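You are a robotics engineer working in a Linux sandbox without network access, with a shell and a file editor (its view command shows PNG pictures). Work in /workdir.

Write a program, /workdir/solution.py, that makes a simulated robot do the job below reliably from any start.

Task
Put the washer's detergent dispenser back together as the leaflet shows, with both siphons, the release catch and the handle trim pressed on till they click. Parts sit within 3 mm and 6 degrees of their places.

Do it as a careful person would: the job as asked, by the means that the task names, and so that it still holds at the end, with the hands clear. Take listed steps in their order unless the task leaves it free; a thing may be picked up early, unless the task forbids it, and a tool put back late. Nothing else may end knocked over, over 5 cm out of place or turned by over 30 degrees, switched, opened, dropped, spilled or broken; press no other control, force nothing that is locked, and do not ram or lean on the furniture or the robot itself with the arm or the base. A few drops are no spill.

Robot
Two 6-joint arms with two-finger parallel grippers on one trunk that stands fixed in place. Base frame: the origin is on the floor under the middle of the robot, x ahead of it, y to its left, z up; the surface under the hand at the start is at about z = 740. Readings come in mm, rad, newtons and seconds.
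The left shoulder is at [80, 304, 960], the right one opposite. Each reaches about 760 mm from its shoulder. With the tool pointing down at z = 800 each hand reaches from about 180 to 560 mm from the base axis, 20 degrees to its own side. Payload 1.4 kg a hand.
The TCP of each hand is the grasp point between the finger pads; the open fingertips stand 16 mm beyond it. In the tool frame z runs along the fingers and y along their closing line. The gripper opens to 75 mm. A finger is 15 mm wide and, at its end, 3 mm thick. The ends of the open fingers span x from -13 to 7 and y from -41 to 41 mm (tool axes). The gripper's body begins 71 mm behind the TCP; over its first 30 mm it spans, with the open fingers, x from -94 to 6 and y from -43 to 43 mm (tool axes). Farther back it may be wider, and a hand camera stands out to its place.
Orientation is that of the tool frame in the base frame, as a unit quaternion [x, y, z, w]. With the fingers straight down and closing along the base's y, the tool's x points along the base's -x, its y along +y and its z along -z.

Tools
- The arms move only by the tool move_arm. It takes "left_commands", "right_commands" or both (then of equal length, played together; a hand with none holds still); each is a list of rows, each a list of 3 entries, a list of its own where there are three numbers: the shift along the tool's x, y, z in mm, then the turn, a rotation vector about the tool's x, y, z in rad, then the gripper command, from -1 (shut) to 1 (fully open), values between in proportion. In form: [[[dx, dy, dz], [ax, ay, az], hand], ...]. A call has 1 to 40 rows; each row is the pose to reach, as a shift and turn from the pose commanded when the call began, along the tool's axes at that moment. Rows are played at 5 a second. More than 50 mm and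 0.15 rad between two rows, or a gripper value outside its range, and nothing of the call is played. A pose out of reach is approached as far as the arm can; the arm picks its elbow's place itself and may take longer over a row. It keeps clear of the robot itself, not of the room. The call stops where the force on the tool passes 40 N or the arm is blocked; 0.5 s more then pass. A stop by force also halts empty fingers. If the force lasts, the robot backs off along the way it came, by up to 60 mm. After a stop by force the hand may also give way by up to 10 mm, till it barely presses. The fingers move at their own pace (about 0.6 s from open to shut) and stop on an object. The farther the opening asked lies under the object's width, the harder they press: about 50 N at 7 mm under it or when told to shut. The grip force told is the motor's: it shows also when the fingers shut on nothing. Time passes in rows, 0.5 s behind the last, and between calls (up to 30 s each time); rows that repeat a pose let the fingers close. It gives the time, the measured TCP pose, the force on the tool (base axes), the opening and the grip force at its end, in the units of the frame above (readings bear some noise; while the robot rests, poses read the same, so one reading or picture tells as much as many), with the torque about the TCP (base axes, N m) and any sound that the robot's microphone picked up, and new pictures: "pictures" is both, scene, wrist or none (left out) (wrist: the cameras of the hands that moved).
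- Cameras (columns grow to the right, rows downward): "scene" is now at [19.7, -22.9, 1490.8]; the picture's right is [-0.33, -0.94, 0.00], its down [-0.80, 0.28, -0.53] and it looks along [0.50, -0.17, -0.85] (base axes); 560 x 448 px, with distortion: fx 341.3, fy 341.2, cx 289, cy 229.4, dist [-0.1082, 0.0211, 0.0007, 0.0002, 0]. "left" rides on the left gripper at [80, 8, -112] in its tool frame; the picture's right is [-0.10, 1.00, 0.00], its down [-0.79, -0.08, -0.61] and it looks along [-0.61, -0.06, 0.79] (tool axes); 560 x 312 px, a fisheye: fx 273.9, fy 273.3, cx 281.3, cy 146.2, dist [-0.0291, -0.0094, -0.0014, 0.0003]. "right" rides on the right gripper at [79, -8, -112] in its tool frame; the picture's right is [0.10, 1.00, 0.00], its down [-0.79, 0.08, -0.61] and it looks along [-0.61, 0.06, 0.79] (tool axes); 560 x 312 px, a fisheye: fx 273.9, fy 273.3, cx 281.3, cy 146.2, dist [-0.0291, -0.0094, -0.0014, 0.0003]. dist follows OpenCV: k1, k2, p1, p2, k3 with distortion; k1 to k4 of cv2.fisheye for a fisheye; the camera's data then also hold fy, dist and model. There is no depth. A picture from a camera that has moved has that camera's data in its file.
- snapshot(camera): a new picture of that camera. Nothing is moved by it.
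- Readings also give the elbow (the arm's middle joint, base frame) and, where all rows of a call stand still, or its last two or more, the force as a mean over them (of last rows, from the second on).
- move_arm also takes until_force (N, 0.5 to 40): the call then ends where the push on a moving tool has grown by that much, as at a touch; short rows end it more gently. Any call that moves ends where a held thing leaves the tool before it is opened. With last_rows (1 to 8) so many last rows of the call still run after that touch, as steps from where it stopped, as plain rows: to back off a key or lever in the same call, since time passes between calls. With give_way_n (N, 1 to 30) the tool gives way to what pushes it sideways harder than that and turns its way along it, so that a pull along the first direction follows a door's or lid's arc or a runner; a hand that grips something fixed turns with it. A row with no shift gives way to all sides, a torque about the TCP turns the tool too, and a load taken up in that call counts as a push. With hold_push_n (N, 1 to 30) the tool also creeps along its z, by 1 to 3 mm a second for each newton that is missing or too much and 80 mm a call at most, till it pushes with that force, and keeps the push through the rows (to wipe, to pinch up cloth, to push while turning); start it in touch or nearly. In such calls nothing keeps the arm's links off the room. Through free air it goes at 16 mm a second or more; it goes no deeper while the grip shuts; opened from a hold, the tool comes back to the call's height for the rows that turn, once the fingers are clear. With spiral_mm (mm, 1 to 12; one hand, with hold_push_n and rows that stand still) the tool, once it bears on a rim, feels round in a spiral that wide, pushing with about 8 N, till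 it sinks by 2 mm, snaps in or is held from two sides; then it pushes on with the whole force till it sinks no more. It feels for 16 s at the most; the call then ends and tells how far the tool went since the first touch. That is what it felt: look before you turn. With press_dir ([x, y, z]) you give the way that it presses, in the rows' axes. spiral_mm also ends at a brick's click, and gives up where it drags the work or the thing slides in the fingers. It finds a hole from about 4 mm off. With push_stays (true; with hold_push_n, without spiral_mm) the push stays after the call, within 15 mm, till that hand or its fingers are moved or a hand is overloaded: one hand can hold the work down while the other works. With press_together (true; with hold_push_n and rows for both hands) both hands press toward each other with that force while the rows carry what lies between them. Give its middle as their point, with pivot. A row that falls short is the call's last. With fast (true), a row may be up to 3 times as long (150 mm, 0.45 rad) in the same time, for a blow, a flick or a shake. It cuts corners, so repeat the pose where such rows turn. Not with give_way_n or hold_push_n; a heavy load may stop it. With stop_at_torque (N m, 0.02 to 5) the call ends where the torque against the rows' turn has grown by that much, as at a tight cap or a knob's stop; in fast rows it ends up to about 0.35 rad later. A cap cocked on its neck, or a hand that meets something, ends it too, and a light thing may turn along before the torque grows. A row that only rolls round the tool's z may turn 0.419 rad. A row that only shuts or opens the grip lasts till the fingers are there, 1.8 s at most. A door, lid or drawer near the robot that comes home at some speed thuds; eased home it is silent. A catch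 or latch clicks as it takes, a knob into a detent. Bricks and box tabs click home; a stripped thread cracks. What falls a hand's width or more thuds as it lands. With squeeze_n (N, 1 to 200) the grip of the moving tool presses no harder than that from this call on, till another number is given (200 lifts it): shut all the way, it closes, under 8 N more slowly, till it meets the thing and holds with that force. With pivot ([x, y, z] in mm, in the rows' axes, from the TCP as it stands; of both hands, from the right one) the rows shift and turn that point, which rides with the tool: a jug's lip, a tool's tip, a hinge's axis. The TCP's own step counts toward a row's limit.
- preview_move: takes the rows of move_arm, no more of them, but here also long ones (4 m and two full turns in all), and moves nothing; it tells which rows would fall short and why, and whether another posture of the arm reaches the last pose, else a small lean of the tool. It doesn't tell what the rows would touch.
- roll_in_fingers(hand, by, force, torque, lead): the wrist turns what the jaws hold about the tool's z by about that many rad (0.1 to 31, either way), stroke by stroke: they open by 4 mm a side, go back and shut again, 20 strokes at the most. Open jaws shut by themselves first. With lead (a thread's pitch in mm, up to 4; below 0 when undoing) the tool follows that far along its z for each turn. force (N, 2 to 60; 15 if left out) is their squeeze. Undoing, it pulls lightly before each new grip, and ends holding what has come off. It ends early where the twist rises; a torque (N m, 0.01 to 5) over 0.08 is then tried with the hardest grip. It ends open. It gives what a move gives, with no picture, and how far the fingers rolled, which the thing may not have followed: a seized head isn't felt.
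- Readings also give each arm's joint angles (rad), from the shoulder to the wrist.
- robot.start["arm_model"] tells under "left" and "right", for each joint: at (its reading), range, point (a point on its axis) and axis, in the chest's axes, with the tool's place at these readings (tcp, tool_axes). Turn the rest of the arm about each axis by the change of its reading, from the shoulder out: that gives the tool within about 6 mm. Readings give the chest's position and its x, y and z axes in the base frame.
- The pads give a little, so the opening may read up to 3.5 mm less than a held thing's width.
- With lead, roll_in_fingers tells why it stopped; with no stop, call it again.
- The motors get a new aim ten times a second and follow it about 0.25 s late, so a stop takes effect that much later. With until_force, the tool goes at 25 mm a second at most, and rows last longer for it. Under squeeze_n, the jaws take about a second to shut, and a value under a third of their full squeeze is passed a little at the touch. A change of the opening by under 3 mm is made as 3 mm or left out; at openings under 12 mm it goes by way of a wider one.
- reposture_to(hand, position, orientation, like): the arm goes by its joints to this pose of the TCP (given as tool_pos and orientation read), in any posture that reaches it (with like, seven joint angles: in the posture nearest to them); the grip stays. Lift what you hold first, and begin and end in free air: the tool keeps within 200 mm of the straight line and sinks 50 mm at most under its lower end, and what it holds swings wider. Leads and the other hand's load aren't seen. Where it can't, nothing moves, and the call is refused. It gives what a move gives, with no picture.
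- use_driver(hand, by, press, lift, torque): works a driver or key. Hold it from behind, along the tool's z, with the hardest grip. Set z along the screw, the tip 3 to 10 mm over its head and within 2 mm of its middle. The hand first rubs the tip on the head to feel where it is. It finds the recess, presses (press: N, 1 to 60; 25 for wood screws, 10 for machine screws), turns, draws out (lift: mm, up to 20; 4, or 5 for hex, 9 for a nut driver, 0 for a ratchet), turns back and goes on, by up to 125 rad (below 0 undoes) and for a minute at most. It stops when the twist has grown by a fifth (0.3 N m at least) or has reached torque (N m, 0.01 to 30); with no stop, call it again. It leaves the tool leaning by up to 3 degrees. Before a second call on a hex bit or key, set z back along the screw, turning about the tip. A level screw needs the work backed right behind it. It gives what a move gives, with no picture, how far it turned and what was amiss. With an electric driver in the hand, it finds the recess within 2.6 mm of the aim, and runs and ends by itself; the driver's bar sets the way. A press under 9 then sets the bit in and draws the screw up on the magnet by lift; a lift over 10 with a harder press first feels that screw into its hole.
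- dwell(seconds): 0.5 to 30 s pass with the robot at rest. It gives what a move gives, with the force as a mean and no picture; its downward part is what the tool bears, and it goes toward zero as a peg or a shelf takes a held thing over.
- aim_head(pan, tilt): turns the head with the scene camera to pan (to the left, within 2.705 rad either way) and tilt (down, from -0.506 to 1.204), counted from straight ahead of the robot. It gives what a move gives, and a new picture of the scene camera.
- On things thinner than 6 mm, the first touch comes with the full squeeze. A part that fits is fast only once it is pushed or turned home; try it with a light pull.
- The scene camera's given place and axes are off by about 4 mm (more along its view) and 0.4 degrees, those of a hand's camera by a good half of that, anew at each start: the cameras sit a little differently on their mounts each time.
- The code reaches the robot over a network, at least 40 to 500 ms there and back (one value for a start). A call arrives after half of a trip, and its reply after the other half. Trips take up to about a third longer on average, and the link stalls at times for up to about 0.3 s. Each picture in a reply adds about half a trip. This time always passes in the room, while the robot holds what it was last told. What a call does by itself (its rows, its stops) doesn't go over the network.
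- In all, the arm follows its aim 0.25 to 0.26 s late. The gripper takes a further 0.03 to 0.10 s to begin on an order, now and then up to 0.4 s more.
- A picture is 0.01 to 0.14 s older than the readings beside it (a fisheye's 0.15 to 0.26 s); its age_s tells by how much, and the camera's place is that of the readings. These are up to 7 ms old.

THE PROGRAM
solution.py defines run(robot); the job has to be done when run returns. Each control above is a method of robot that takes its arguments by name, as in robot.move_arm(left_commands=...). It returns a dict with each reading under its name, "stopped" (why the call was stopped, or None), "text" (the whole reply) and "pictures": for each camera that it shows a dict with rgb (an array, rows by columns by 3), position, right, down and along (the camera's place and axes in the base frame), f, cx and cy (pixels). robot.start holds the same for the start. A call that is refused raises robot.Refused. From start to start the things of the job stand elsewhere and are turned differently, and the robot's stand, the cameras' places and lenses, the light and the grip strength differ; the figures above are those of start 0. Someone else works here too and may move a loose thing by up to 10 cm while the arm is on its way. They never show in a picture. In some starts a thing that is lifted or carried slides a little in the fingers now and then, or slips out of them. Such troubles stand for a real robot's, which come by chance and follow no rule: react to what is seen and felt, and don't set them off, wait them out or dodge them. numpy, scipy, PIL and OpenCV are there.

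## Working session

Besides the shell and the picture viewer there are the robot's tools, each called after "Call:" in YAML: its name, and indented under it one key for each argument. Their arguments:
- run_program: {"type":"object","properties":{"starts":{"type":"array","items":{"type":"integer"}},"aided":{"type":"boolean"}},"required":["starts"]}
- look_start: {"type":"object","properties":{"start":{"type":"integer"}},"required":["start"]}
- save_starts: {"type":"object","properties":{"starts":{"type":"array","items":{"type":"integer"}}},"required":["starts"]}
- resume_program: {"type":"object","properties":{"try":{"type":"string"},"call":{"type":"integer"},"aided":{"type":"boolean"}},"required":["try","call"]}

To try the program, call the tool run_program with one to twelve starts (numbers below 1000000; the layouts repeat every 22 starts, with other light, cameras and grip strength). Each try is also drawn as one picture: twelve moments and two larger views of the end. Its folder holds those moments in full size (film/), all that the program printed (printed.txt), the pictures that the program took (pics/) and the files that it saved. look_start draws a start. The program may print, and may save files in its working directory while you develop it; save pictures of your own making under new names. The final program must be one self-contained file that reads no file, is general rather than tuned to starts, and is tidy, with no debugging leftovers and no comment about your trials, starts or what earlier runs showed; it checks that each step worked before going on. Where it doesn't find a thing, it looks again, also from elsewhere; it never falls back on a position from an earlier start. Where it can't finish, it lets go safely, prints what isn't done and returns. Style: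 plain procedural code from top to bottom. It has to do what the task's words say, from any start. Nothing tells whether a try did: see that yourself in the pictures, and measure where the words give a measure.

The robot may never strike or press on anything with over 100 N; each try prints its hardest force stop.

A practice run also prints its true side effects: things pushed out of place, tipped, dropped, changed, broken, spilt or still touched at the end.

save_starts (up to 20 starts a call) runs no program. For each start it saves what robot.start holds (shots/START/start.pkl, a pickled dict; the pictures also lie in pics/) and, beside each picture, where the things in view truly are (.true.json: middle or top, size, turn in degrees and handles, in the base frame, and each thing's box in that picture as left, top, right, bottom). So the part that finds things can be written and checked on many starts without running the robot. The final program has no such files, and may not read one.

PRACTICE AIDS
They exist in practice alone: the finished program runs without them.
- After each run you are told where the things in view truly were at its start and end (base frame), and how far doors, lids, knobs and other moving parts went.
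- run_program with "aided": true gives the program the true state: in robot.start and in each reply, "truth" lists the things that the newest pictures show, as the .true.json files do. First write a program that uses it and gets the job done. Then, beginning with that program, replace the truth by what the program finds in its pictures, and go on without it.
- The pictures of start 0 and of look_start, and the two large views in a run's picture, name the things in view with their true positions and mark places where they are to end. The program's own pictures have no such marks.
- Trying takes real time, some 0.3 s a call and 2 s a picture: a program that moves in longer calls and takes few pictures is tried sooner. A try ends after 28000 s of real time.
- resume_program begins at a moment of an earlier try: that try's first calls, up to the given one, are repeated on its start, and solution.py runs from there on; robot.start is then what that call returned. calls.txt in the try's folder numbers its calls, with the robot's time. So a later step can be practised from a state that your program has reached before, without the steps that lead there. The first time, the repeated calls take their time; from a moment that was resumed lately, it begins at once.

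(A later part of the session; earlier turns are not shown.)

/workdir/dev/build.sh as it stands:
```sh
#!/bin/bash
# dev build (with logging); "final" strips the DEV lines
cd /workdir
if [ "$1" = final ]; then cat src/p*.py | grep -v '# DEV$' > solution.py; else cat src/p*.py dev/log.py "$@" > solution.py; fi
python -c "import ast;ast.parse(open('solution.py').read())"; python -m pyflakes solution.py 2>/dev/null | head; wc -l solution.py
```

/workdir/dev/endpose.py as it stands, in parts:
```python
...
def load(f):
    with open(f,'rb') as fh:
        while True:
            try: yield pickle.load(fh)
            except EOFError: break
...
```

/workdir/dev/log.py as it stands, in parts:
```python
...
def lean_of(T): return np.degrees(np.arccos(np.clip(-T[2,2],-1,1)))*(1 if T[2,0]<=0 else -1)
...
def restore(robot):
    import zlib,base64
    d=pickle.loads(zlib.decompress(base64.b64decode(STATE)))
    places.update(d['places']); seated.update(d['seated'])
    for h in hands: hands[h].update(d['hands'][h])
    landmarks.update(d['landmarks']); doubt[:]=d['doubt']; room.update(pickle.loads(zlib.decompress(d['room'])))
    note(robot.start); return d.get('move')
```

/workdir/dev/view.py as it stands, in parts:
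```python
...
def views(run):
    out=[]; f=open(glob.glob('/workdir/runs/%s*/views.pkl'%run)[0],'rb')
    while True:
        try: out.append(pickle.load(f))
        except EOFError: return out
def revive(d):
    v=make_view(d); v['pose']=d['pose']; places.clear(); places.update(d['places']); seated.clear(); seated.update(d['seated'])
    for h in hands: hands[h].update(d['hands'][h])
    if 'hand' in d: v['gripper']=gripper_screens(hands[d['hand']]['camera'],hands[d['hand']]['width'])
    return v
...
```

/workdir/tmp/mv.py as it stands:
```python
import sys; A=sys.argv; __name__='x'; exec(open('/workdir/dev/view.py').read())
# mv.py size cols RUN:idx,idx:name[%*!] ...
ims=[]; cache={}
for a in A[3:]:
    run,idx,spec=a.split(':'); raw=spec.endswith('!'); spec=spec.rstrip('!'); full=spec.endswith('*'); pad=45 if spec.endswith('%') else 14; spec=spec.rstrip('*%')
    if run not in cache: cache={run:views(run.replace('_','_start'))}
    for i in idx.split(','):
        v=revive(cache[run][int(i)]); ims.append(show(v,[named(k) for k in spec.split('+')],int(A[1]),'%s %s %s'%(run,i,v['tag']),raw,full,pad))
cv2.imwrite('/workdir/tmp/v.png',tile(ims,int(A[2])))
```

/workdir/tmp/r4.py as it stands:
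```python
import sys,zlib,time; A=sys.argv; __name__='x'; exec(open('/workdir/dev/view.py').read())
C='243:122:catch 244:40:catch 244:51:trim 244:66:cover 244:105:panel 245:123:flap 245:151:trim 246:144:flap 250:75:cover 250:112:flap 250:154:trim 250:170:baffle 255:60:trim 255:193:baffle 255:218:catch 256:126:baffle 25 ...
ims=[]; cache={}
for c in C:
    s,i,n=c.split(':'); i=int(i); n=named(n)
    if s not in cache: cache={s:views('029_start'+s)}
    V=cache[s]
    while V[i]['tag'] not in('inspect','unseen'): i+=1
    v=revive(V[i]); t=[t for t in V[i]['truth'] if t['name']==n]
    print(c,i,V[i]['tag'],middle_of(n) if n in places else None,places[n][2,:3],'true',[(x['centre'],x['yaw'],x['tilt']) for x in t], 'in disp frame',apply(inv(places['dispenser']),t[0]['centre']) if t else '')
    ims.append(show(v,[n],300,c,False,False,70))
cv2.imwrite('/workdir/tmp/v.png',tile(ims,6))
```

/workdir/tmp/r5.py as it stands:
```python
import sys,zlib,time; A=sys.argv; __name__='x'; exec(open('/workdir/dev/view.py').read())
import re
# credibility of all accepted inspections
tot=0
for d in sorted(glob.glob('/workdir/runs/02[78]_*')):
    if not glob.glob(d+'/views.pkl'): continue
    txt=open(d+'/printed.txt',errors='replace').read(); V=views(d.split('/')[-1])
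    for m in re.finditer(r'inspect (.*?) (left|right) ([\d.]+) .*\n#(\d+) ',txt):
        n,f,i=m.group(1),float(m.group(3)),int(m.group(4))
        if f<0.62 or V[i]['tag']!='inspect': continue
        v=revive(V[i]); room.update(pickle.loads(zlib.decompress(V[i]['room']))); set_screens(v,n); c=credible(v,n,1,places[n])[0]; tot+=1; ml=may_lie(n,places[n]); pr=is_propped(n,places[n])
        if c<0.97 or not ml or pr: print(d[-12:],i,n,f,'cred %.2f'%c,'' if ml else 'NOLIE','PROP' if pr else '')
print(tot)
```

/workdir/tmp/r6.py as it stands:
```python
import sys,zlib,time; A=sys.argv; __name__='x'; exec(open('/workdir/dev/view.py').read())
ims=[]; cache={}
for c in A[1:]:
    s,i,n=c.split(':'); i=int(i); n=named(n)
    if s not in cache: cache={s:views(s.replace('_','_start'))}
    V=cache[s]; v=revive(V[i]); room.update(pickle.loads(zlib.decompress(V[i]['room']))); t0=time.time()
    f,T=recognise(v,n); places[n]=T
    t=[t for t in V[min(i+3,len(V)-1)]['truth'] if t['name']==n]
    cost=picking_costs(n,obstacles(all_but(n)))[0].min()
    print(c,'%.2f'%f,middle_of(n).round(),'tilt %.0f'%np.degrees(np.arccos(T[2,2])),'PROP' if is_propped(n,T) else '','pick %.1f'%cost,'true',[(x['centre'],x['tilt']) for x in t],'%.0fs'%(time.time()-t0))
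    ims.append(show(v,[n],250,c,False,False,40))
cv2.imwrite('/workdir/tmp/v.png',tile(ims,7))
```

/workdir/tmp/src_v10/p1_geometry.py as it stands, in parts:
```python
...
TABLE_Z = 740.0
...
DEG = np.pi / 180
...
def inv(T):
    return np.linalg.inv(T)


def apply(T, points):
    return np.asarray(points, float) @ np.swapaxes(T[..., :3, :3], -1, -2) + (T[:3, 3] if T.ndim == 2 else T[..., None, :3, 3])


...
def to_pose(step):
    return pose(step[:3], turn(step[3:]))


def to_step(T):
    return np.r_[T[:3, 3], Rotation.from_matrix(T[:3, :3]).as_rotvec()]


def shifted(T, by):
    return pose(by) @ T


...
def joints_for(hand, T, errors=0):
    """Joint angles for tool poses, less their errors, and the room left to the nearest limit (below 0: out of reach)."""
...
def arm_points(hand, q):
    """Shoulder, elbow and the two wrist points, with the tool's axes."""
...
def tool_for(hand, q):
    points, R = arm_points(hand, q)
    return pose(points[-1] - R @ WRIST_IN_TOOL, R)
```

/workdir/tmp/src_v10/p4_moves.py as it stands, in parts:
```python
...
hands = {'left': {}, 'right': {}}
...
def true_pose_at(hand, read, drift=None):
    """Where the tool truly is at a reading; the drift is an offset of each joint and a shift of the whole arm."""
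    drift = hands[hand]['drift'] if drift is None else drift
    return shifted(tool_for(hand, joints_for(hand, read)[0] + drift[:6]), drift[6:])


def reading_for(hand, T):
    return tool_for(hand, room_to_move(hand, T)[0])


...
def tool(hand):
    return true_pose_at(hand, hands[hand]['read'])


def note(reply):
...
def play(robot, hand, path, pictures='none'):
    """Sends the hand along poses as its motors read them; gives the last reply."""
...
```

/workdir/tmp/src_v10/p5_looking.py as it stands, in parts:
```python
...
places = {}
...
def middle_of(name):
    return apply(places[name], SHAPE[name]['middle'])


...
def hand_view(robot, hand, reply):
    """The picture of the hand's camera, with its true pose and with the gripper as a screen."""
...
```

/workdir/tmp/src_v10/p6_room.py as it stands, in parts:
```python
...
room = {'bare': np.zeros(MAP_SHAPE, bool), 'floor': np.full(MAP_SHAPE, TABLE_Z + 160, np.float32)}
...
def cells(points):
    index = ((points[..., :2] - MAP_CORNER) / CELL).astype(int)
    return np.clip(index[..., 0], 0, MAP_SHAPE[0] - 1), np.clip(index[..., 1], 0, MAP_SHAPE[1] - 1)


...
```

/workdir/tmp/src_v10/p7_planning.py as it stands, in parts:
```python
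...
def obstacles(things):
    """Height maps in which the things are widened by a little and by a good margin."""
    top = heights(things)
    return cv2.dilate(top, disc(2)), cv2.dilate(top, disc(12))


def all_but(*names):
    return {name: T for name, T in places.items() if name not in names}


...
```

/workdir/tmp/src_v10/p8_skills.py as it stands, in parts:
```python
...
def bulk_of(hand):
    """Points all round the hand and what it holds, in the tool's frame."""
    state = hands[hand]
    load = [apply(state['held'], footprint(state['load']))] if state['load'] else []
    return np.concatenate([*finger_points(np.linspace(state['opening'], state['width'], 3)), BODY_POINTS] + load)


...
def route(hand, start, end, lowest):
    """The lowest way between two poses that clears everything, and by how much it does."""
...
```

```bash
cd /workdir && cat > tmp/u1.py <<'E'
import sys,zlib; A=sys.argv; __name__='x'; exec(open('/workdir/dev/view.py').read())
V=views('052_start388'); d=V[133]; v=revive(d); room.update(pickle.loads(zlib.decompress(d['room'])))
np.set_printoptions(precision=2,suppress=True,linewidth=200)
hand='right'; st=hands[hand]; mv=d['move']
print('panel',middle_of('front panel'),places['front panel'][:3,:3].round(2)); print('drift',st['drift'][:6]/DEG,st['drift'][6:])
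for n in places: print(n,middle_of(n).round())
end=shifted(reading_for(hand,shifted(mv['goal'],Z*30)@inv(st['held'])),Z*4)
clear,path=route(hand,st['aim'],end,35); print(clear,len(path))
pts=bulk_of(hand); top=obstacles(all_but('release catch'))[1]
for k,T in enumerate([st['aim']]+path):
    Tt=true_pose_at(hand,T); P=apply(Tt,pts); h=P[:,2]-top[cells(P)]; q,m=joints_for(hand,T)
    print(k,Tt[:3,3].round(),'q',q,'m %.2f'%m,'lowest %.0f'%(P[:,2].min()-TABLE_Z),'head %.0f'%h.min(),pts[h.argmin()].round(),'arm',arm_points(hand,q)[0][1:,2].round())
E
python tmp/u1.py; python tmp/mv.py 520 3 052_388:133,134,135:"release catch*!"
```

```text
panel [ 477.3  -137.05  776.5 ] [[ 0.5   0.87 -0.  ]
 [-0.87  0.5   0.  ]
 [ 0.    0.    1.  ]]
drift [ 0.24 -0.63 -0.45 -7.03  1.27 -0.11] [-34.22  -0.53   0.28]
leaflet [821. 342. 870.]
dispenser [461. 283. 766.]
front panel [ 477. -137.  777.]
rest [534. 513. 748.]
gel flap [531. 579. 779.]
bleach baffle [471. 496. 779.]
softener cover [471. 332. 798.]
release catch [ 673. -168.  774.]
blue siphon [471. 335. 766.]
green siphon [515. 340. 766.]
handle trim [478.  63. 747.]
57.34743312935325 25
0 [ 671. -164.  803.] q [0.29 1.34 0.6  0.59 2.03 0.45] m 0.08 lowest 38 head 38 [ 9. 15. 29.] arm [1021.  990.  929.]
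1 [ 669. -165.  821.] q [0.29 1.3  0.6  0.62 2.03 0.45] m 0.08 lowest 55 head 55 [ 9. 15. 29.] arm [1030. 1008.  947.]
2 [ 666. -166.  847.] q [0.29 1.25 0.6  0.68 2.03 0.45] m 0.08 lowest 81 head 81 [ 9. 15. 29.] arm [1043. 1034.  973.]
3 [ 663. -167.  864.] q [0.29 1.21 0.6  0.71 2.03 0.45] m 0.08 lowest 99 head 99 [ 9. 15. 29.] arm [1052. 1051.  991.]
4 [ 659. -156.  865.] q [0.31 1.19 0.64 0.69 2.01 0.44] m 0.10 lowest 99 head 99 [ 9. 15. 29.] arm [1057. 1052.  992.]
5 [ 654. -142.  865.] q [0.33 1.17 0.68 0.67 1.99 0.42] m 0.13 lowest 100 head 100 [ 9. 15. 29.] arm [1063. 1053.  993.]
6 [ 646. -125.  866.] q [0.35 1.14 0.74 0.63 1.96 0.39] m 0.16 lowest 100 head 100 [ 9. 15. 29.] arm [1071. 1054.  994.]
7 [ 637. -106.  866.] q [0.38 1.1  0.81 0.6  1.93 0.36] m 0.21 lowest 101 head 101 [ 9. 15. 29.] arm [1080. 1055.  995.]
8 [625. -85. 867.] q [0.41 1.06 0.89 0.56 1.9  0.33] m 0.27 lowest 101 head 75 [  96.   -7. -114.] arm [1090. 1056.  996.]
9 [610. -64. 868.] q [0.44 1.01 0.97 0.51 1.86 0.3 ] m 0.34 lowest 102 head 66 [ 96. -22. -98.] arm [1100. 1057.  998.]
10 [592. -42. 868.] q [0.48 0.96 1.06 0.46 1.82 0.26] m 0.43 lowest 102 head 57 [ 96. -22. -98.] arm [1111. 1057.  999.]
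11 [573. -21. 868.] q [0.51 0.91 1.16 0.41 1.78 0.22] m 0.53 lowest 102 head 58 [ 96. -22. -98.] arm [1122. 1058.  999.]
12 [551.  -1. 869.] q [0.55 0.86 1.25 0.36 1.73 0.18] m 0.64 lowest 103 head 58 [ 96. -22. -98.] arm [1132. 1058. 1000.]
13 [527.  17. 869.] q [0.59 0.81 1.35 0.31 1.69 0.14] m 0.77 lowest 103 head 58 [ 96. -22. -98.] arm [1142. 1058. 1000.]
14 [502.  33. 869.] q [0.63 0.76 1.44 0.26 1.65 0.1 ] m 0.90 lowest 103 head 89 [  9. -15.  29.] arm [1152. 1057. 1000.]
15 [476.  46. 869.] q [0.66 0.71 1.53 0.21 1.61 0.07] m 1.04 lowest 102 head 88 [  9. -15.  29.] arm [1161. 1056.  999.]
16 [451.  58. 868.] q [0.7  0.66 1.62 0.16 1.57 0.03] m 1.18 lowest 102 head 88 [  9. -15.  29.] arm [1169. 1055.  998.]
17 [426.  66. 868.] q [ 0.73  0.61  1.71  0.12  1.53 -0.  ] m 1.32 lowest 102 head 88 [  9. -15.  29.] arm [1176. 1054.  997.]
18 [403.  73. 867.] q [ 0.76  0.57  1.78  0.08  1.49 -0.04] m 1.27 lowest 101 head 101 [  9. -15.  29.] arm [1182. 1052.  996.]
19 [381.  78. 866.] q [ 0.79  0.53  1.85  0.04  1.46 -0.06] m 1.20 lowest 101 head 101 [  9. -15.  29.] arm [1187. 1051.  995.]
20 [363.  81. 866.] q [ 0.81  0.5   1.91  0.01  1.44 -0.09] m 1.14 lowest 100 head 100 [  9. -15.  29.] arm [1192. 1049.  994.]
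21 [347.  82. 865.] q [ 0.83  0.47  1.96 -0.02  1.41 -0.11] m 1.09 lowest 100 head 100 [  9. -15.  29.] arm [1195. 1048.  993.]
22 [336.  83. 865.] q [ 0.85  0.45  2.   -0.04  1.4  -0.12] m 1.06 lowest 99 head 99 [  9. -15.  29.] arm [1197. 1047.  992.]
23 [337.  85. 846.] q [ 0.85  0.5   2.01 -0.1   1.4  -0.12] m 1.04 lowest 80 head 80 [  9. -15.  29.] arm [1191. 1028.  973.]
24 [337.  85. 818.] q [ 0.85  0.58  2.03 -0.2   1.4  -0.12] m 1.02 lowest 53 head 53 [  9. -15.  29.] arm [1181. 1001.  945.]
25 [337.  84. 799.] q [ 0.85  0.63  2.05 -0.26  1.4  -0.12] m 1.00 lowest 34 head 34 [  9. -15.  29.] arm [1174.  982.  927.]
```

View /workdir/tmp/v.png

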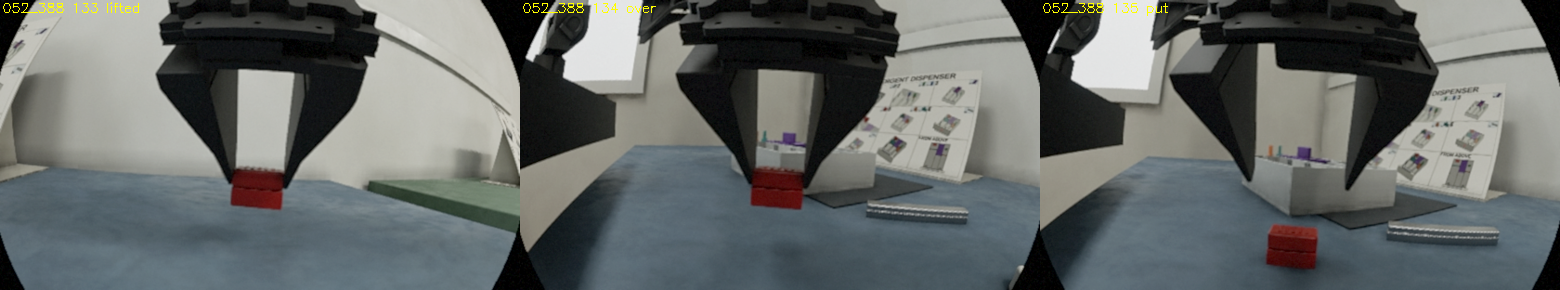

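```bash
cd /workdir && python - <<'E'
import cv2,numpy as np
a=[cv2.imread('runs/052_start388/film/%s'%n) for n in ('08_783s.png','09_1079s.png')]
print(a[0].shape)
im=np.hstack([cv2.resize(x[100:340,180:520],None,fx=2.2,fy=2.2,interpolation=cv2.INTER_CUBIC) for x in a])
cv2.imwrite('tmp/a.png',(255*(im/255.)**.7).astype(np.uint8))
E
sed -n 217,260p runs/052_start388/printed.txt | grep -n "panel" | cut -c1-160; grep -n "inspect front panel\|room front" runs/052_start388/printed.txt | cut -c1-140
```

```text
(400, 640, 3)
3:room front panel 0.90 [305.4 291.5 776.5]
172:inspect front panel left 0.78 [305.  285.8 775.5] [-0. -0.  1.]
186:inspect front panel right 0.89 [383.6  -0.6 776.6] [ 0. -0.  1.]
282:inspect front panel right 0.94 [ 430.7 -158.6  754.5] [0. 1. 0.]
283:#177 inspect front panel right 0.91 [ 429.8 -159.8  755.1] [0. 1. 0.]
295:#186 inspect front panel left 0.75 [294.4  42.3 776.8] [-0.  0.  1.]
```

View /workdir/tmp/a.png

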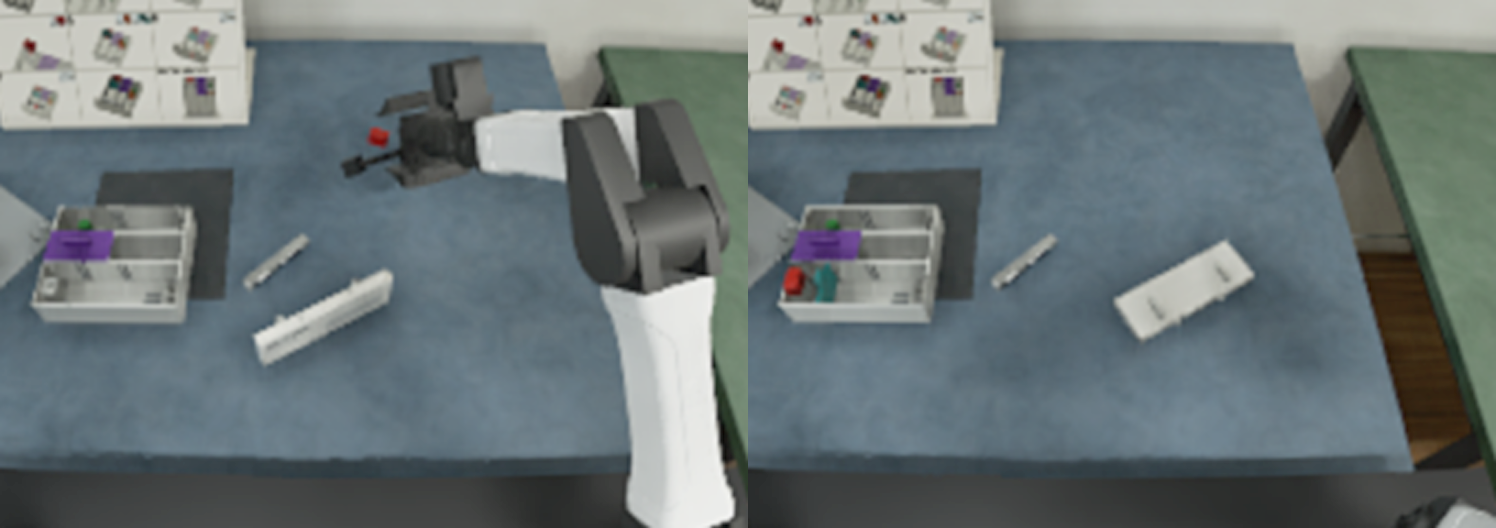

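```bash
cd /workdir && cat dev/resume.py dev/r4.py dev/r5.py; cat > dev/r7.py <<'E'


def run(robot):
    move = restore(robot); hand = move['hand']; st = hands[hand]
    end = shifted(reading_for(hand, shifted(move['goal'], Z * 30) @ inv(st['held'])), Z * 4)
    clear, path = route(hand, st['aim'], end, 35)
    slow = []
    for a, b in zip([st['aim']] + path, path):
        slow += [a @ to_pose(to_step(inv(a) @ b) / 2), b]
    reply = play(robot, hand, slow + [end] * 2)
    print(reply['time'], reply['stopped'], st['read'][:3, 3])
    robot.aim_head(pan=-0.2, tilt=0.98)
E
python dev/resume.py 052_start388 133 dev/r7.py
```

```text
"""resume.py RUN VIEW script.py : builds solution.py with the state of that view; prints the call to resume from"""
import os,zlib,base64,sys
A=sys.argv; __name__='x'; exec(open('/workdir/dev/view.py').read())
d=views(A[1])[int(A[2])]; st={k:d[k] for k in('places','seated','hands','landmarks','doubt','room','move') if k in d}
open('/workdir/tmp/state.py','w').write('STATE=%r\n'%base64.b64encode(zlib.compress(pickle.dumps(st))))
os.system('/workdir/dev/build.sh tmp/state.py '+A[3])
run=glob.glob('/workdir/runs/%s*'%A[1])[0]
if 'time' in d: print(run,min(((abs(float(l.split()[1])-d['time']),l.strip()) for l in open(run+'/calls.txt') if l[0].isdigit())))

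def run(robot):
    restore(robot)
    LOG('RESULT',fit_part(robot,'release catch'))
    LOG('t=%.0f' % NOW[0],'\n'+'.'*2500)

def run(robot):
    move=restore(robot)
    hand='right'; state=hands[hand]
    def err(view):
        eye=view['pose'][:3,3]; expected=places['dispenser']; set_screens(view,'dispenser'); SHOW(view,'x')
        LOG(NOW[0],view.get('age_s'),state['joints'],(state['aim']-state['read'])[:3,3])
    err(travel(robot, hand, shifted(move['goal'], Z * 30) @ inv(state['held'])))
    err(hand_view(robot,hand,{}))
    note(robot.dwell(seconds=2))
    err(hand_view(robot,hand,{}))
    err(hand_view(robot,hand,play(robot,hand,[state['aim']]*5,'wrist')))
    err(step_to(robot,hand,shifted(tool(hand),Z*30)))
    err(step_to(robot,hand,shifted(tool(hand),-Z*30)))
    LOG('t=%.0f' % NOW[0],'\n'+'.'*2500)
2354 solution.py
/workdir/runs/052_start388 (0.0, '267 913.7 s move_arm')
```

Call:
resume_program:
  try: "052_start388"
  call: 267

```text
start 388: the program ran to its end; ended at 927 s after 3 calls; force stops 0; side effects: dd release is still touched; picture: runs/053_start388/film.png
truly, at the start (base frame, mm): detergent dispenser middle [542.0, 242.0, 768.0], turned -88.0 degrees; gel flap middle [528.0, 570.0, 779.0], turned -124.0 degrees; bleach baffle middle [472.0, 487.0, 779.0], turned -124.0 degrees; softener cover middle [654.0, 10.0, 753.0], turned 53.0 degrees; front panel middle [307.0, 285.0, 776.0], turned -81.0 degrees; blue siphon middle [549.0, -13.0, 749.0], turned -159.0 degrees; green siphon middle [337.0, -99.0, 749.0], turned 13.0 degrees; release catch middle [711.0, -89.0, 751.0], turned 67.0 degrees; handle trim middle [477.0, 64.0, 747.0], turned 134.0 degrees; slotted rest middle [533.0, 506.0, 750.0], turned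 -124.0 degrees; drying mat middle [532.0, 242.0, 741.0], turned -88.0 degrees
truly, at the end (base frame, mm): detergent dispenser middle [461.0, 280.0, 768.0], turned 0.0 degrees; gel flap middle [528.0, 570.0, 779.0], turned -124.0 degrees; bleach baffle middle [472.0, 487.0, 779.0], turned -124.0 degrees; softener cover middle [471.0, 330.0, 800.0], turned 0.0 degrees; front panel middle [472.0, -135.0, 776.0], turned -60.0 degrees; blue siphon middle [471.0, 333.0, 768.0], turned 49.0 degrees; green siphon middle [515.0, 337.0, 768.0], turned 39.0 degrees; release catch middle [344.0, 93.0, 787.0], turned 150.0 degrees; handle trim middle [477.0, 64.0, 747.0], turned 134.0 degrees; drying mat middle [532.0, 242.0, 741.0], turned -88.0 degrees; slotted rest middle [533.0, 506.0, 750.0], turned -124.0 degrees
925.6 None [349.9  64.3 776.3]
```

```bash
cd /workdir && cat > dev/r7.py <<'E'


def run(robot):
    move = restore(robot); hand = move['hand']; st = hands[hand]
    robot.aim_head(pan=-0.2, tilt=0.98)
    end = shifted(reading_for(hand, shifted(move['goal'], Z * 30) @ inv(st['held'])), Z * 4)
    clear, path = route(hand, st['aim'], end, 35)
    for a, b in ((0, 14), (14, 99)):
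        reply = play(robot, hand, (path + [end] * 2)[a:b])
        print(reply['time'], reply['stopped'], st['read'][:3, 3], st['aim'][:3, 3], st['joints'], joints_for(hand, st['aim'])[0].round(2).tolist())
        for _ in range(3):
            r = note(robot.snapshot(camera=hand)); print(r['time'], st['joints'])
E
python dev/resume.py 052_start388 133 dev/r7.py
```

```text
2354 solution.py
/workdir/runs/052_start388 (0.0, '267 913.7 s move_arm')
```

Call:
resume_program:
  try: "052_start388"
  call: 267

```text
start 388: the program crashed; ended at 920 s after 4 calls; force stops 0; side effects: dd release is still touched; picture: runs/054_start388/film.png
truly, at the start (base frame, mm): detergent dispenser middle [542.0, 242.0, 768.0], turned -88.0 degrees; gel flap middle [528.0, 570.0, 779.0], turned -124.0 degrees; bleach baffle middle [472.0, 487.0, 779.0], turned -124.0 degrees; softener cover middle [654.0, 10.0, 753.0], turned 53.0 degrees; front panel middle [307.0, 285.0, 776.0], turned -81.0 degrees; blue siphon middle [549.0, -13.0, 749.0], turned -159.0 degrees; green siphon middle [337.0, -99.0, 749.0], turned 13.0 degrees; release catch middle [711.0, -89.0, 751.0], turned 67.0 degrees; handle trim middle [477.0, 64.0, 747.0], turned 134.0 degrees; slotted rest middle [533.0, 506.0, 750.0], turned -124.0 degrees; drying mat middle [532.0, 242.0, 741.0], turned -88.0 degrees
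truly, at the end (base frame, mm): detergent dispenser middle [461.0, 280.0, 768.0], turned 0.0 degrees; gel flap middle [528.0, 570.0, 779.0], turned -124.0 degrees; bleach baffle middle [472.0, 487.0, 779.0], turned -124.0 degrees; softener cover middle [471.0, 330.0, 800.0], turned 0.0 degrees; front panel middle [472.0, -135.0, 776.0], turned -60.0 degrees; green siphon middle [515.0, 337.0, 768.0], turned 39.0 degrees; release catch middle [474.0, 4.0, 803.0], turned 117.0 degrees; handle trim middle [477.0, 64.0, 747.0], turned 134.0 degrees; drying mat middle [532.0, 242.0, 741.0], turned -88.0 degrees; slotted rest middle [533.0, 506.0, 750.0], turned -124.0 degrees
   >> stops so far: 1 | stopped in row 14 (right hand): the arm was blocked; the commanded pose is now the measured one [-4.8 -2.8 -0.9] t=919
919.2 stopped in row 14 (right hand): the arm was blocked; the commanded pose is now the measured one [508.6  11.9 839.4] [511.7  14.4 845.4] [0.623, 0.737, 0.0, 1.494, 0.223, 1.651, 0.106] [0.62, 0.73, 1.48, 0.22, 1.65, 0.11]
Traceback (most recent call last):
  File "solution.py", line 2354, in run
    r = note(robot.snapshot(camera=hand)); print(r['time'], st['joints'])
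                                                 ~^^^^^^^^
KeyError: 'time'
```

View /workdir/runs/054_start388/film.png

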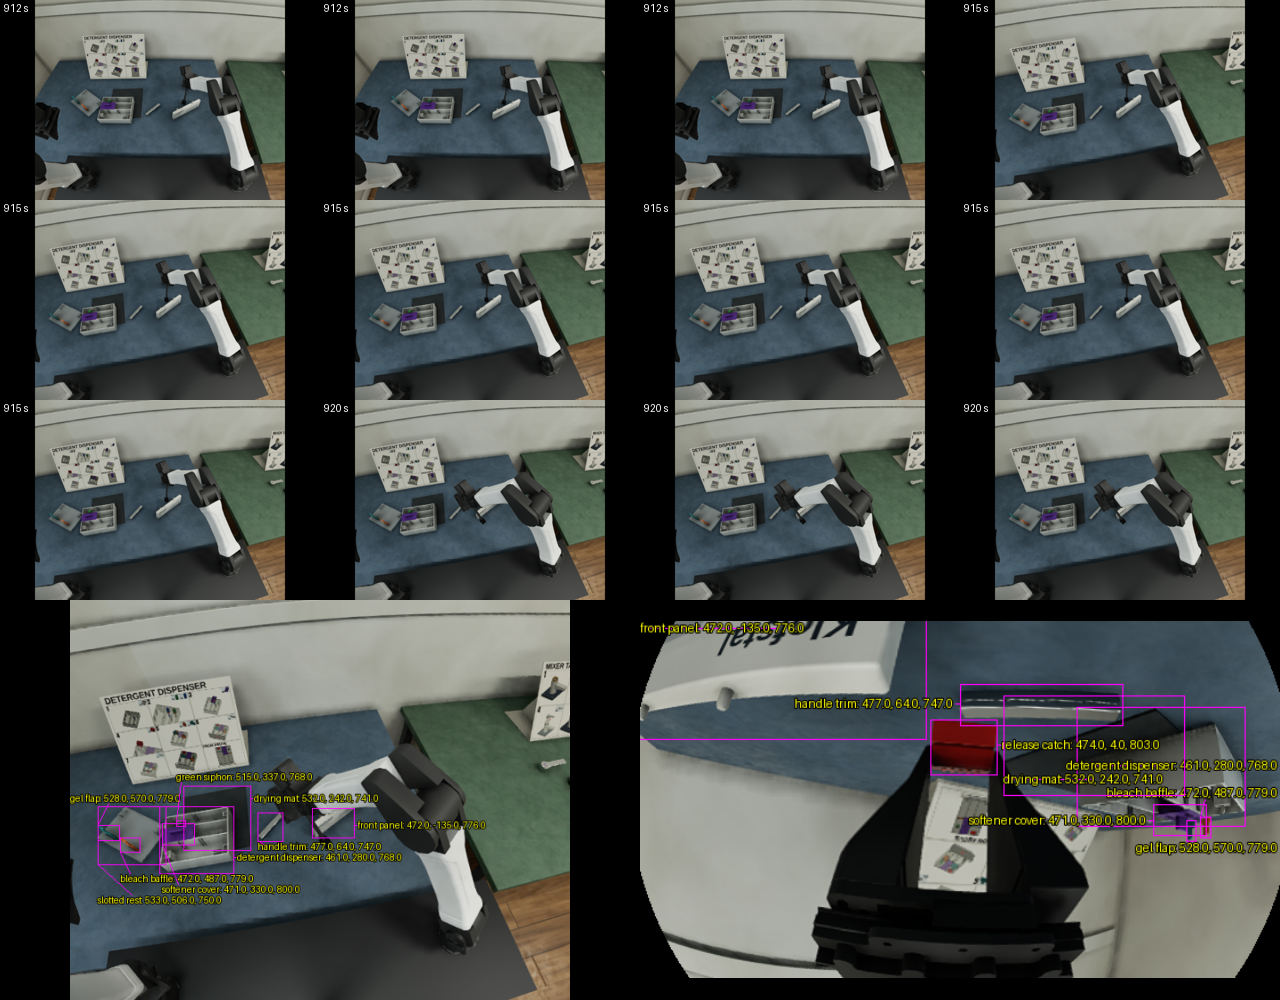

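```bash
cd /workdir && cat runs/054_start388/calls.txt | tail -5; ls runs/054_start388/film runs/054_start388/pics; python - <<'E'
import pickle
s=pickle.load(open(__import__('glob').glob('/workdir/shots/*/start.pkl')[0],'rb'))
m=s['arm_model']['right']
print(m if not isinstance(m,dict) else {k:v for k,v in m.items()})
E
```

```text
267 913.7 s move_arm
268 915.1 s aim_head
269 919.2 s move_arm
270 920.1 s reposture_to
271 920.2 s snapshot
runs/054_start388/film:
00_912s.png
01_912s.png
02_912s.png
03_915s.png
04_915s.png
05_915s.png
06_915s.png
07_915s.png
08_915s.png
09_920s.png
10_920s.png
11_920s.png

runs/054_start388/pics:
310_right.json
310_right.png
311_scene.json
311_scene.png
314_right.json
314_right.png
{'at': [-0.59394, 0.08744, 0.0, 1.77832, 1.26589, 1.57394, -0.59324], 'range': [[-2.58309, 3.01942], [-1.53589, 2.05949], [0.0, 0.0], [0.03491, 3.05433], [-1.53589, 1.53589], [0.03491, 3.10669], [-2.05949, 2.05949]], 'point': [[60.0, -300.0, -40.9], [76.6, -311.2, 0.0], [76.6, -311.2, 0.0], [95.7, -324.1, 263.0], [304.4, -465.0, 249.2], [337.8, -487.6, 175.6], [305.2, -465.8, 139.9]], 'axis': [[0.0, 0.0, 1.0], [0.5597, 0.8287, 0.0], [0.0, 0.0, 0.0], [0.5597, 0.8287, 0.0], [0.5597, 0.8287, 0.0], [-0.8287, 0.5596, -0.01], [0.0065, -0.0082, -0.9999]], 'slides': [False, False, False, False, False, False, False], 'tcp': [262.1, -466.8, 8.6], 'tool_axes': [[-1.0, 0.0008, -0.0065], [0.0009, 1.0, -0.0082], [0.0065, -0.0082, -0.9999]]}
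```

```bash
cd /workdir && cat dev/r6.py; cat > dev/r7.py <<'E'


def run(robot):
    move = restore(robot); hand = move['hand']; st = hands[hand]
    def err(tag, reply):
        view = hand_view(robot, hand, reply)
        reply = reply if reply.get('truth') else robot.snapshot(camera=hand)
        t = [x for x in reply['truth'] if 'catch' in str(x.get('name'))]
        mid = np.array(t[0].get('middle')) if t else np.zeros(3)
        off = inv(tool(hand))[:3, :3] @ (mid - middle_of('release catch'))
        print(tag, 'lean %.0f' % lean_of(tool(hand)), 'q', np.delete(st['joints'], 2).round(2).tolist(), 'off', off.round(), str(reply.get('stopped'))[22:60])
    def joint(q, rows, tag):
        a = joints_for(hand, st['aim'])[0]; q = np.array(q)
        path = [tool_for(hand, a + (q - a) * (k + 1) / rows) for k in range(rows)]
        err(tag, play(robot, hand, path + path[-1:] * 2, 'wrist'))
    joint([0.29, 1.05, 0.6, 0.85, 2.03, 0.45], 20, 'up')
    joint([0.6, 0.6, 1.4, 0.5, 1.6, 0], 40, 'in slow')
    joint([0.6, 0.6, 1.4, 0.9, 1.6, 0], 8, 'q4+')
    joint([0.6, 0.6, 1.4, 0.5, 1.6, 0], 8, 'q4-')
    joint([0.6, 0.6, 1.4, 0.1, 1.6, 0], 8, 'q4-')
    joint([0.6, 0.6, 1.4, 0.1, 1.6, 0], 5, 'rest')
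    joint([0.6, 1.0, 0.7, 0.7, 1.6, 0], 12, 'out')
    joint([0.6, 1.0, 0.7, 0.7, 1.6, 0], 5, 'rest')
    joint([0.6, 0.55, 1.55, 0.25, 1.6, 0], 10, 'in fast')
    joint([0.6, 0.55, 1.55, 0.25, 1.6, 0], 5, 'rest')
    joint([0.29, 1.05, 0.6, 0.8, 2.03, 0.45], 30, 'out')
    joint([0.6, 0.55, 1.5, 0.3, 1.65, 0.1], 11, 'in fast2')
    joint([0.6, 0.55, 1.5, 0.3, 1.65, 0.1], 5, 'rest')
    joint([0.6, 0.55, 1.5, 0.3, 2.1, 0.1], 11, 'q5+')
    joint([0.6, 0.55, 1.5, 0.3, 1.6, 0.1], 11, 'q5-')
E
python dev/resume.py 052_start388 133 dev/r7.py
```

```text
def rot_between(a,b):
    ga,gb=[cv2.cvtColor(v['rgb'],cv2.COLOR_RGB2GRAY) for v in (a,b)]
    mask=np.zeros(ga.shape,np.uint8); mask[10:120,60:500]=255
    p=cv2.goodFeaturesToTrack(ga,150,0.01,6,mask=mask)
    if p is None: return np.full(3,np.nan)
    q,ok,_=cv2.calcOpticalFlowPyrLK(ga,gb,p,None,winSize=(31,31),maxLevel=4); ok=ok[:,0]>0
    ra,rb=rays(a,p[ok,0]),rays(b,q[ok,0]); w=np.ones(len(ra))
    for _ in range(6):
        R=Rotation.align_vectors(ra,rb,w)[0]; e=np.linalg.norm(R.apply(rb)-ra,axis=1); w=1/(1+(e/0.004)**2)
    return a['pose'][:3,:3]@R.as_rotvec()/DEG
def run(robot):
    wake(robot)
    for hand in ('right','left'):
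        state=hands[hand]
        for lean in (0,50):
            T0=pose(arm_base(hand)+(380+lean*2,-100*SIDE[hand],-30),turn(-Y*lean*DEG)@DOWN); q0=joints_for(hand,T0)[0]
            play(robot,hand,arc(hand,state['aim'],T0)+[T0]*2); robot.dwell(seconds=2)
            for label,dq in (('j4',(0,0,0,.3,0,0)),('j3-j4',(0,-.3,.6,-.3,0,0))):
                for q in (q0+dq,q0):
                    T=tool_for(hand,q)
                    a=hand_view(robot,hand,play(robot,hand,arc(hand,state['aim'],T)+[T]*2,'wrist')); ra=state['read']
                    note(robot.dwell(seconds=2.5)); b=hand_view(robot,hand,{})
                    LOG(hand,lean,label,'seen',rot_between(a,b),'read',ra[:3,:3]@to_step(inv(ra)@state['read'])[3:]/DEG)
        park(robot,hand)
    LOG('t=%.0f' % NOW[0],'\n'+'.'*2500)
2372 solution.py
/workdir/runs/052_start388 (0.0, '267 913.7 s move_arm')
```

Call:
resume_program:
  try: "052_start388"
  call: 267
  aided: true

```text
start 388: the program crashed; ended at 919 s after 1 calls; force stops 0; side effects: dd release is still touched; picture: runs/055_start388/film.png
truly, at the start (base frame, mm): detergent dispenser middle [542.0, 242.0, 768.0], turned -88.0 degrees; gel flap middle [528.0, 570.0, 779.0], turned -124.0 degrees; bleach baffle middle [472.0, 487.0, 779.0], turned -124.0 degrees; softener cover middle [654.0, 10.0, 753.0], turned 53.0 degrees; front panel middle [307.0, 285.0, 776.0], turned -81.0 degrees; blue siphon middle [549.0, -13.0, 749.0], turned -159.0 degrees; green siphon middle [337.0, -99.0, 749.0], turned 13.0 degrees; release catch middle [711.0, -89.0, 751.0], turned 67.0 degrees; handle trim middle [477.0, 64.0, 747.0], turned 134.0 degrees; slotted rest middle [533.0, 506.0, 750.0], turned -124.0 degrees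; drying mat middle [532.0, 242.0, 741.0], turned -88.0 degrees
truly, at the end (base frame, mm): detergent dispenser middle [461.0, 280.0, 768.0], turned 0.0 degrees; gel flap middle [528.0, 570.0, 779.0], turned -124.0 degrees; bleach baffle middle [472.0, 487.0, 779.0], turned -124.0 degrees; softener cover middle [471.0, 330.0, 800.0], turned 0.0 degrees; front panel middle [472.0, -135.0, 776.0], turned -60.0 degrees; green siphon middle [515.0, 337.0, 768.0], turned 39.0 degrees; release catch middle [644.0, -182.0, 919.0], turned 70.0 degrees; handle trim middle [477.0, 64.0, 747.0], turned 134.0 degrees; slotted rest middle [533.0, 506.0, 750.0], turned -124.0 degrees
Traceback (most recent call last):
  File "solution.py", line 2358, in run
    joint([0.29, 1.05, 0.6, 0.85, 2.03, 0.45], 20, 'up')
    ~~~~~^^^^^^^^^^^^^^^^^^^^^^^^^^^^^^^^^^^^^^^^^^^^^^^
  File "solution.py", line 2357, in joint
    err(tag, play(robot, hand, path + path[-1:] * 2, 'wrist'))
    ~~~^^^^^^^^^^^^^^^^^^^^^^^^^^^^^^^^^^^^^^^^^^^^^^^^^^^^^^^
  File "solution.py", line 2352, in err
    off = inv(tool(hand))[:3, :3] @ (mid - middle_of('release catch'))
                                     ~~~~^~~~~~~~~~~~~~~~~~~~~~~~~~~~
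TypeError: unsupported operand type(s) for -: 'NoneType' and 'float'
```

```bash
cd /workdir && python - <<'E'
import json,glob
f=sorted(glob.glob('shots/*/pics/*scene.true.json'))[0]
d=json.load(open(f)); print(str(d)[:600])
E
ls runs/055_start388/pics
```

```text
{'time_s': 0.0, 'things': [{'name': 'detergent dispenser', 'centre': [550.0, -244.0, 768.0], 'size': [156.0, 190.0, 50.0], 'yaw': -140.0, 'tilt': 0, 'foot_top_z': [743.0, 793.0], 'box': [257, 151, 344, 232]}, {'name': 'gel flap', 'centre': [689.0, 73.0, 779.0], 'size': [60.0, 4.0, 65.0], 'yaw': -95.0, 'tilt': 0, 'foot_top_z': [746.0, 811.0], 'box': [163, 170, 189, 190]}, {'name': 'bleach baffle', 'centre': [679.0, -26.0, 779.0], 'size': [38.0, 4.0, 65.0], 'yaw': -95.0, 'tilt': 0, 'foot_top_z': [746.0, 811.0], 'box': [204, 164, 220, 179]}, {'name': 'softener cover', 'centre': [267.0, -254.0, 75
310_right.json
310_right.png
311_right.json
311_right.png
```

```bash
cd /workdir && sed -i "s/t\[0\].get('middle')/t[0]['centre']/" dev/r7.py && python dev/resume.py 052_start388 133 dev/r7.py
```

```text
2372 solution.py
/workdir/runs/052_start388 (0.0, '267 913.7 s move_arm')
```

Call:
resume_program:
  try: "052_start388"
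  call: 267
  aided: true

```text
start 388: the program ran to its end; ended at 970 s after 16 calls; force stops 0; side effects: dd release is still touched; picture: runs/056_start388/film.png
truly, at the start (base frame, mm): detergent dispenser middle [542.0, 242.0, 768.0], turned -88.0 degrees; gel flap middle [528.0, 570.0, 779.0], turned -124.0 degrees; bleach baffle middle [472.0, 487.0, 779.0], turned -124.0 degrees; softener cover middle [654.0, 10.0, 753.0], turned 53.0 degrees; front panel middle [307.0, 285.0, 776.0], turned -81.0 degrees; blue siphon middle [549.0, -13.0, 749.0], turned -159.0 degrees; green siphon middle [337.0, -99.0, 749.0], turned 13.0 degrees; release catch middle [711.0, -89.0, 751.0], turned 67.0 degrees; handle trim middle [477.0, 64.0, 747.0], turned 134.0 degrees; slotted rest middle [533.0, 506.0, 750.0], turned -124.0 degrees; drying mat middle [532.0, 242.0, 741.0], turned -88.0 degrees
truly, at the end (base frame, mm): detergent dispenser middle [461.0, 280.0, 768.0], turned 0.0 degrees; gel flap middle [528.0, 570.0, 779.0], turned -124.0 degrees; bleach baffle middle [472.0, 487.0, 779.0], turned -124.0 degrees; softener cover middle [471.0, 330.0, 800.0], turned 0.0 degrees; front panel middle [472.0, -135.0, 776.0], turned -60.0 degrees; blue siphon middle [471.0, 333.0, 768.0], turned 49.0 degrees; green siphon middle [515.0, 337.0, 768.0], turned 39.0 degrees; release catch middle [507.0, 25.0, 936.0], turned 119.0 degrees; handle trim middle [477.0, 64.0, 747.0], turned 134.0 degrees; drying mat middle [532.0, 242.0, 741.0], turned -88.0 degrees; slotted rest middle [533.0, 506.0, 750.0], turned -124.0 degrees
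up lean 51 q [0.29, 1.04, 0.63, 0.83, 2.03, 0.45] off [10. -7.  2.] 
in slow lean 44 q [0.6, 0.61, 1.4, 0.5, 1.6, 0.0] off [-2. -2.  7.] 
q4+ lean 22 q [0.6, 0.6, 1.42, 0.88, 1.6, 0.0] off [-4. -1.  7.] 
q4- lean 44 q [0.6, 0.6, 1.4, 0.52, 1.6, 0.0] off [-2.  1.  7.] 
q4- lean 68 q [0.6, 0.6, 1.4, 0.1, 1.6, 0.0] off [-2.  1.  5.] 
rest lean 68 q [0.6, 0.6, 1.4, 0.1, 1.6, 0.0] off [-1.  1.  5.] 
out lean 52 q [0.6, 1.0, 0.7, 0.69, 1.6, -0.0] off [4. 1. 5.] 
rest lean 52 q [0.6, 1.0, 0.7, 0.69, 1.6, -0.0] off [4. 0. 3.] 
in fast lean 51 q [0.6, 0.56, 1.57, 0.26, 1.6, -0.0] off [-2. -1.  6.] 
rest lean 52 q [0.6, 0.56, 1.57, 0.26, 1.6, -0.0] off [-2. -2.  5.] 
out lean 53 q [0.29, 1.06, 0.59, 0.82, 2.02, 0.44] off [ 9. -6.  2.] 
in fast2 lean 51 q [0.6, 0.56, 1.53, 0.3, 1.65, 0.1] off [53. -9.  8.] 
rest lean 52 q [0.6, 0.56, 1.52, 0.3, 1.65, 0.1] off [-2. -2.  6.] 
q5+ lean 59 q [0.6, 0.55, 1.51, 0.29, 2.09, 0.1] off [-2. -0.  6.] 
q5- lean 53 q [0.6, 0.55, 1.5, 0.31, 1.6, 0.1] off [-2. -1.  6.]
```

```bash
cd /workdir && python - <<'E'
s=open('dev/r7.py').read()
s=s[:s.index("    joint([0.6, 0.6, 1.4, 0.5")]
s=s.replace("def joint(q, rows, tag):","def joint(q, rows, tag=None):").replace("        err(tag, play(robot, hand, path + path[-1:] * 2, 'wrist'))","        reply = play(robot, hand, path + path[-1:] * 2, 'wrist' if tag else 'none')\n        if tag: err(tag, reply)")
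s+='''    for tag, a, b in (('q4 at q5=2', [0.6,0.6,1.4,0.9,2.05,0.45], [0.6,0.6,1.4,0.3,2.05,0.45]),
                      ('stretched', [0.6,1.06,0.59,0.8,1.6,0], [0.6,0.55,1.5,0.3,1.6,0]),
                      ('all, q3=.7', [0.29,1.0,0.7,0.7,2.03,0.45], [0.6,0.55,1.5,0.3,1.65,0.1]),
                      ('swing', [0.29,1.0,0.7,0.7,1.6,0], [0.6,0.55,1.5,0.3,1.6,0]),
                      ('q5', [0.6,1.0,0.7,0.7,2.03,0], [0.6,0.55,1.5,0.3,1.65,0]),
                      ('q6', [0.6,1.0,0.7,0.7,1.6,0.45], [0.6,0.55,1.5,0.3,1.6,0.1]),
                      ('q3=.5', [0.6,1.1,0.5,0.85,1.6,0], [0.6,0.55,1.5,0.3,1.6,0]),
                      ('again', [0.29, 1.05, 0.6, 0.8, 2.03, 0.45], [0.6, 0.55, 1.5, 0.3, 1.65, 0.1])):
        joint(a, 25); joint(b, 11, tag)
'''
open('dev/r7.py','w').write(s)
E
python dev/resume.py 052_start388 133 dev/r7.py
```

```text
2368 solution.py
/workdir/runs/052_start388 (0.0, '267 913.7 s move_arm')
```

Call:
resume_program:
  try: "052_start388"
  call: 267
  aided: true

```text
start 388: the program ran to its end; ended at 996 s after 19 calls; force stops 0; side effects: dd release is still touched; picture: runs/057_start388/film.png
truly, at the start (base frame, mm): detergent dispenser middle [542.0, 242.0, 768.0], turned -88.0 degrees; gel flap middle [528.0, 570.0, 779.0], turned -124.0 degrees; bleach baffle middle [472.0, 487.0, 779.0], turned -124.0 degrees; softener cover middle [654.0, 10.0, 753.0], turned 53.0 degrees; front panel middle [307.0, 285.0, 776.0], turned -81.0 degrees; blue siphon middle [549.0, -13.0, 749.0], turned -159.0 degrees; green siphon middle [337.0, -99.0, 749.0], turned 13.0 degrees; release catch middle [711.0, -89.0, 751.0], turned 67.0 degrees; handle trim middle [477.0, 64.0, 747.0], turned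 134.0 degrees; slotted rest middle [533.0, 506.0, 750.0], turned -124.0 degrees; drying mat middle [532.0, 242.0, 741.0], turned -88.0 degrees
truly, at the end (base frame, mm): detergent dispenser middle [461.0, 280.0, 768.0], turned 0.0 degrees; gel flap middle [528.0, 570.0, 779.0], turned -124.0 degrees; bleach baffle middle [472.0, 487.0, 779.0], turned -124.0 degrees; softener cover middle [471.0, 330.0, 800.0], turned 0.0 degrees; front panel middle [472.0, -135.0, 776.0], turned -60.0 degrees; blue siphon middle [471.0, 333.0, 768.0], turned 49.0 degrees; green siphon middle [515.0, 337.0, 768.0], turned 39.0 degrees; release catch middle [486.0, -7.0, 881.0], turned 116.0 degrees; handle trim middle [477.0, 64.0, 747.0], turned 134.0 degrees; drying mat middle [532.0, 242.0, 741.0], turned -88.0 degrees; slotted rest middle [533.0, 506.0, 750.0], turned -124.0 degrees
up lean 51 q [0.29, 1.04, 0.63, 0.83, 2.03, 0.45] off [10. -7.  2.] 
q4 at q5=2 lean 60 q [0.6, 0.6, 1.41, 0.31, 2.04, 0.46] off [-2. -0.  5.] 
stretched lean 51 q [0.6, 0.55, 1.54, 0.3, 1.6, 0.0] off [29. -2.  7.] 
all, q3=.7 lean 51 q [0.6, 0.55, 1.54, 0.3, 1.65, 0.11] off [-3. -2.  5.] 
swing lean 51 q [0.6, 0.56, 1.54, 0.3, 1.6, 0.0] off [11. -2.  7.] 
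q5 lean 53 q [0.6, 0.55, 1.51, 0.3, 1.66, -0.0] off [-2. -1.  6.] 
q6 lean 52 q [0.6, 0.56, 1.53, 0.3, 1.6, 0.11] off [-3. -2.  6.] 
   >> stops so far: 1 | stopped in row 13 (right hand): the arm was blocked; the commanded pose is now the measured one [-3.5 -2.8 -2.7] t=986
q3=.5 lean 48 q [0.6, 0.56, 1.61, 0.28, 1.6, -0.0] off [34. -2.  7.] ht hand): the arm was blocked; the com
again lean 51 q [0.6, 0.56, 1.54, 0.3, 1.65, 0.1] off [55. -9.  7.]
```

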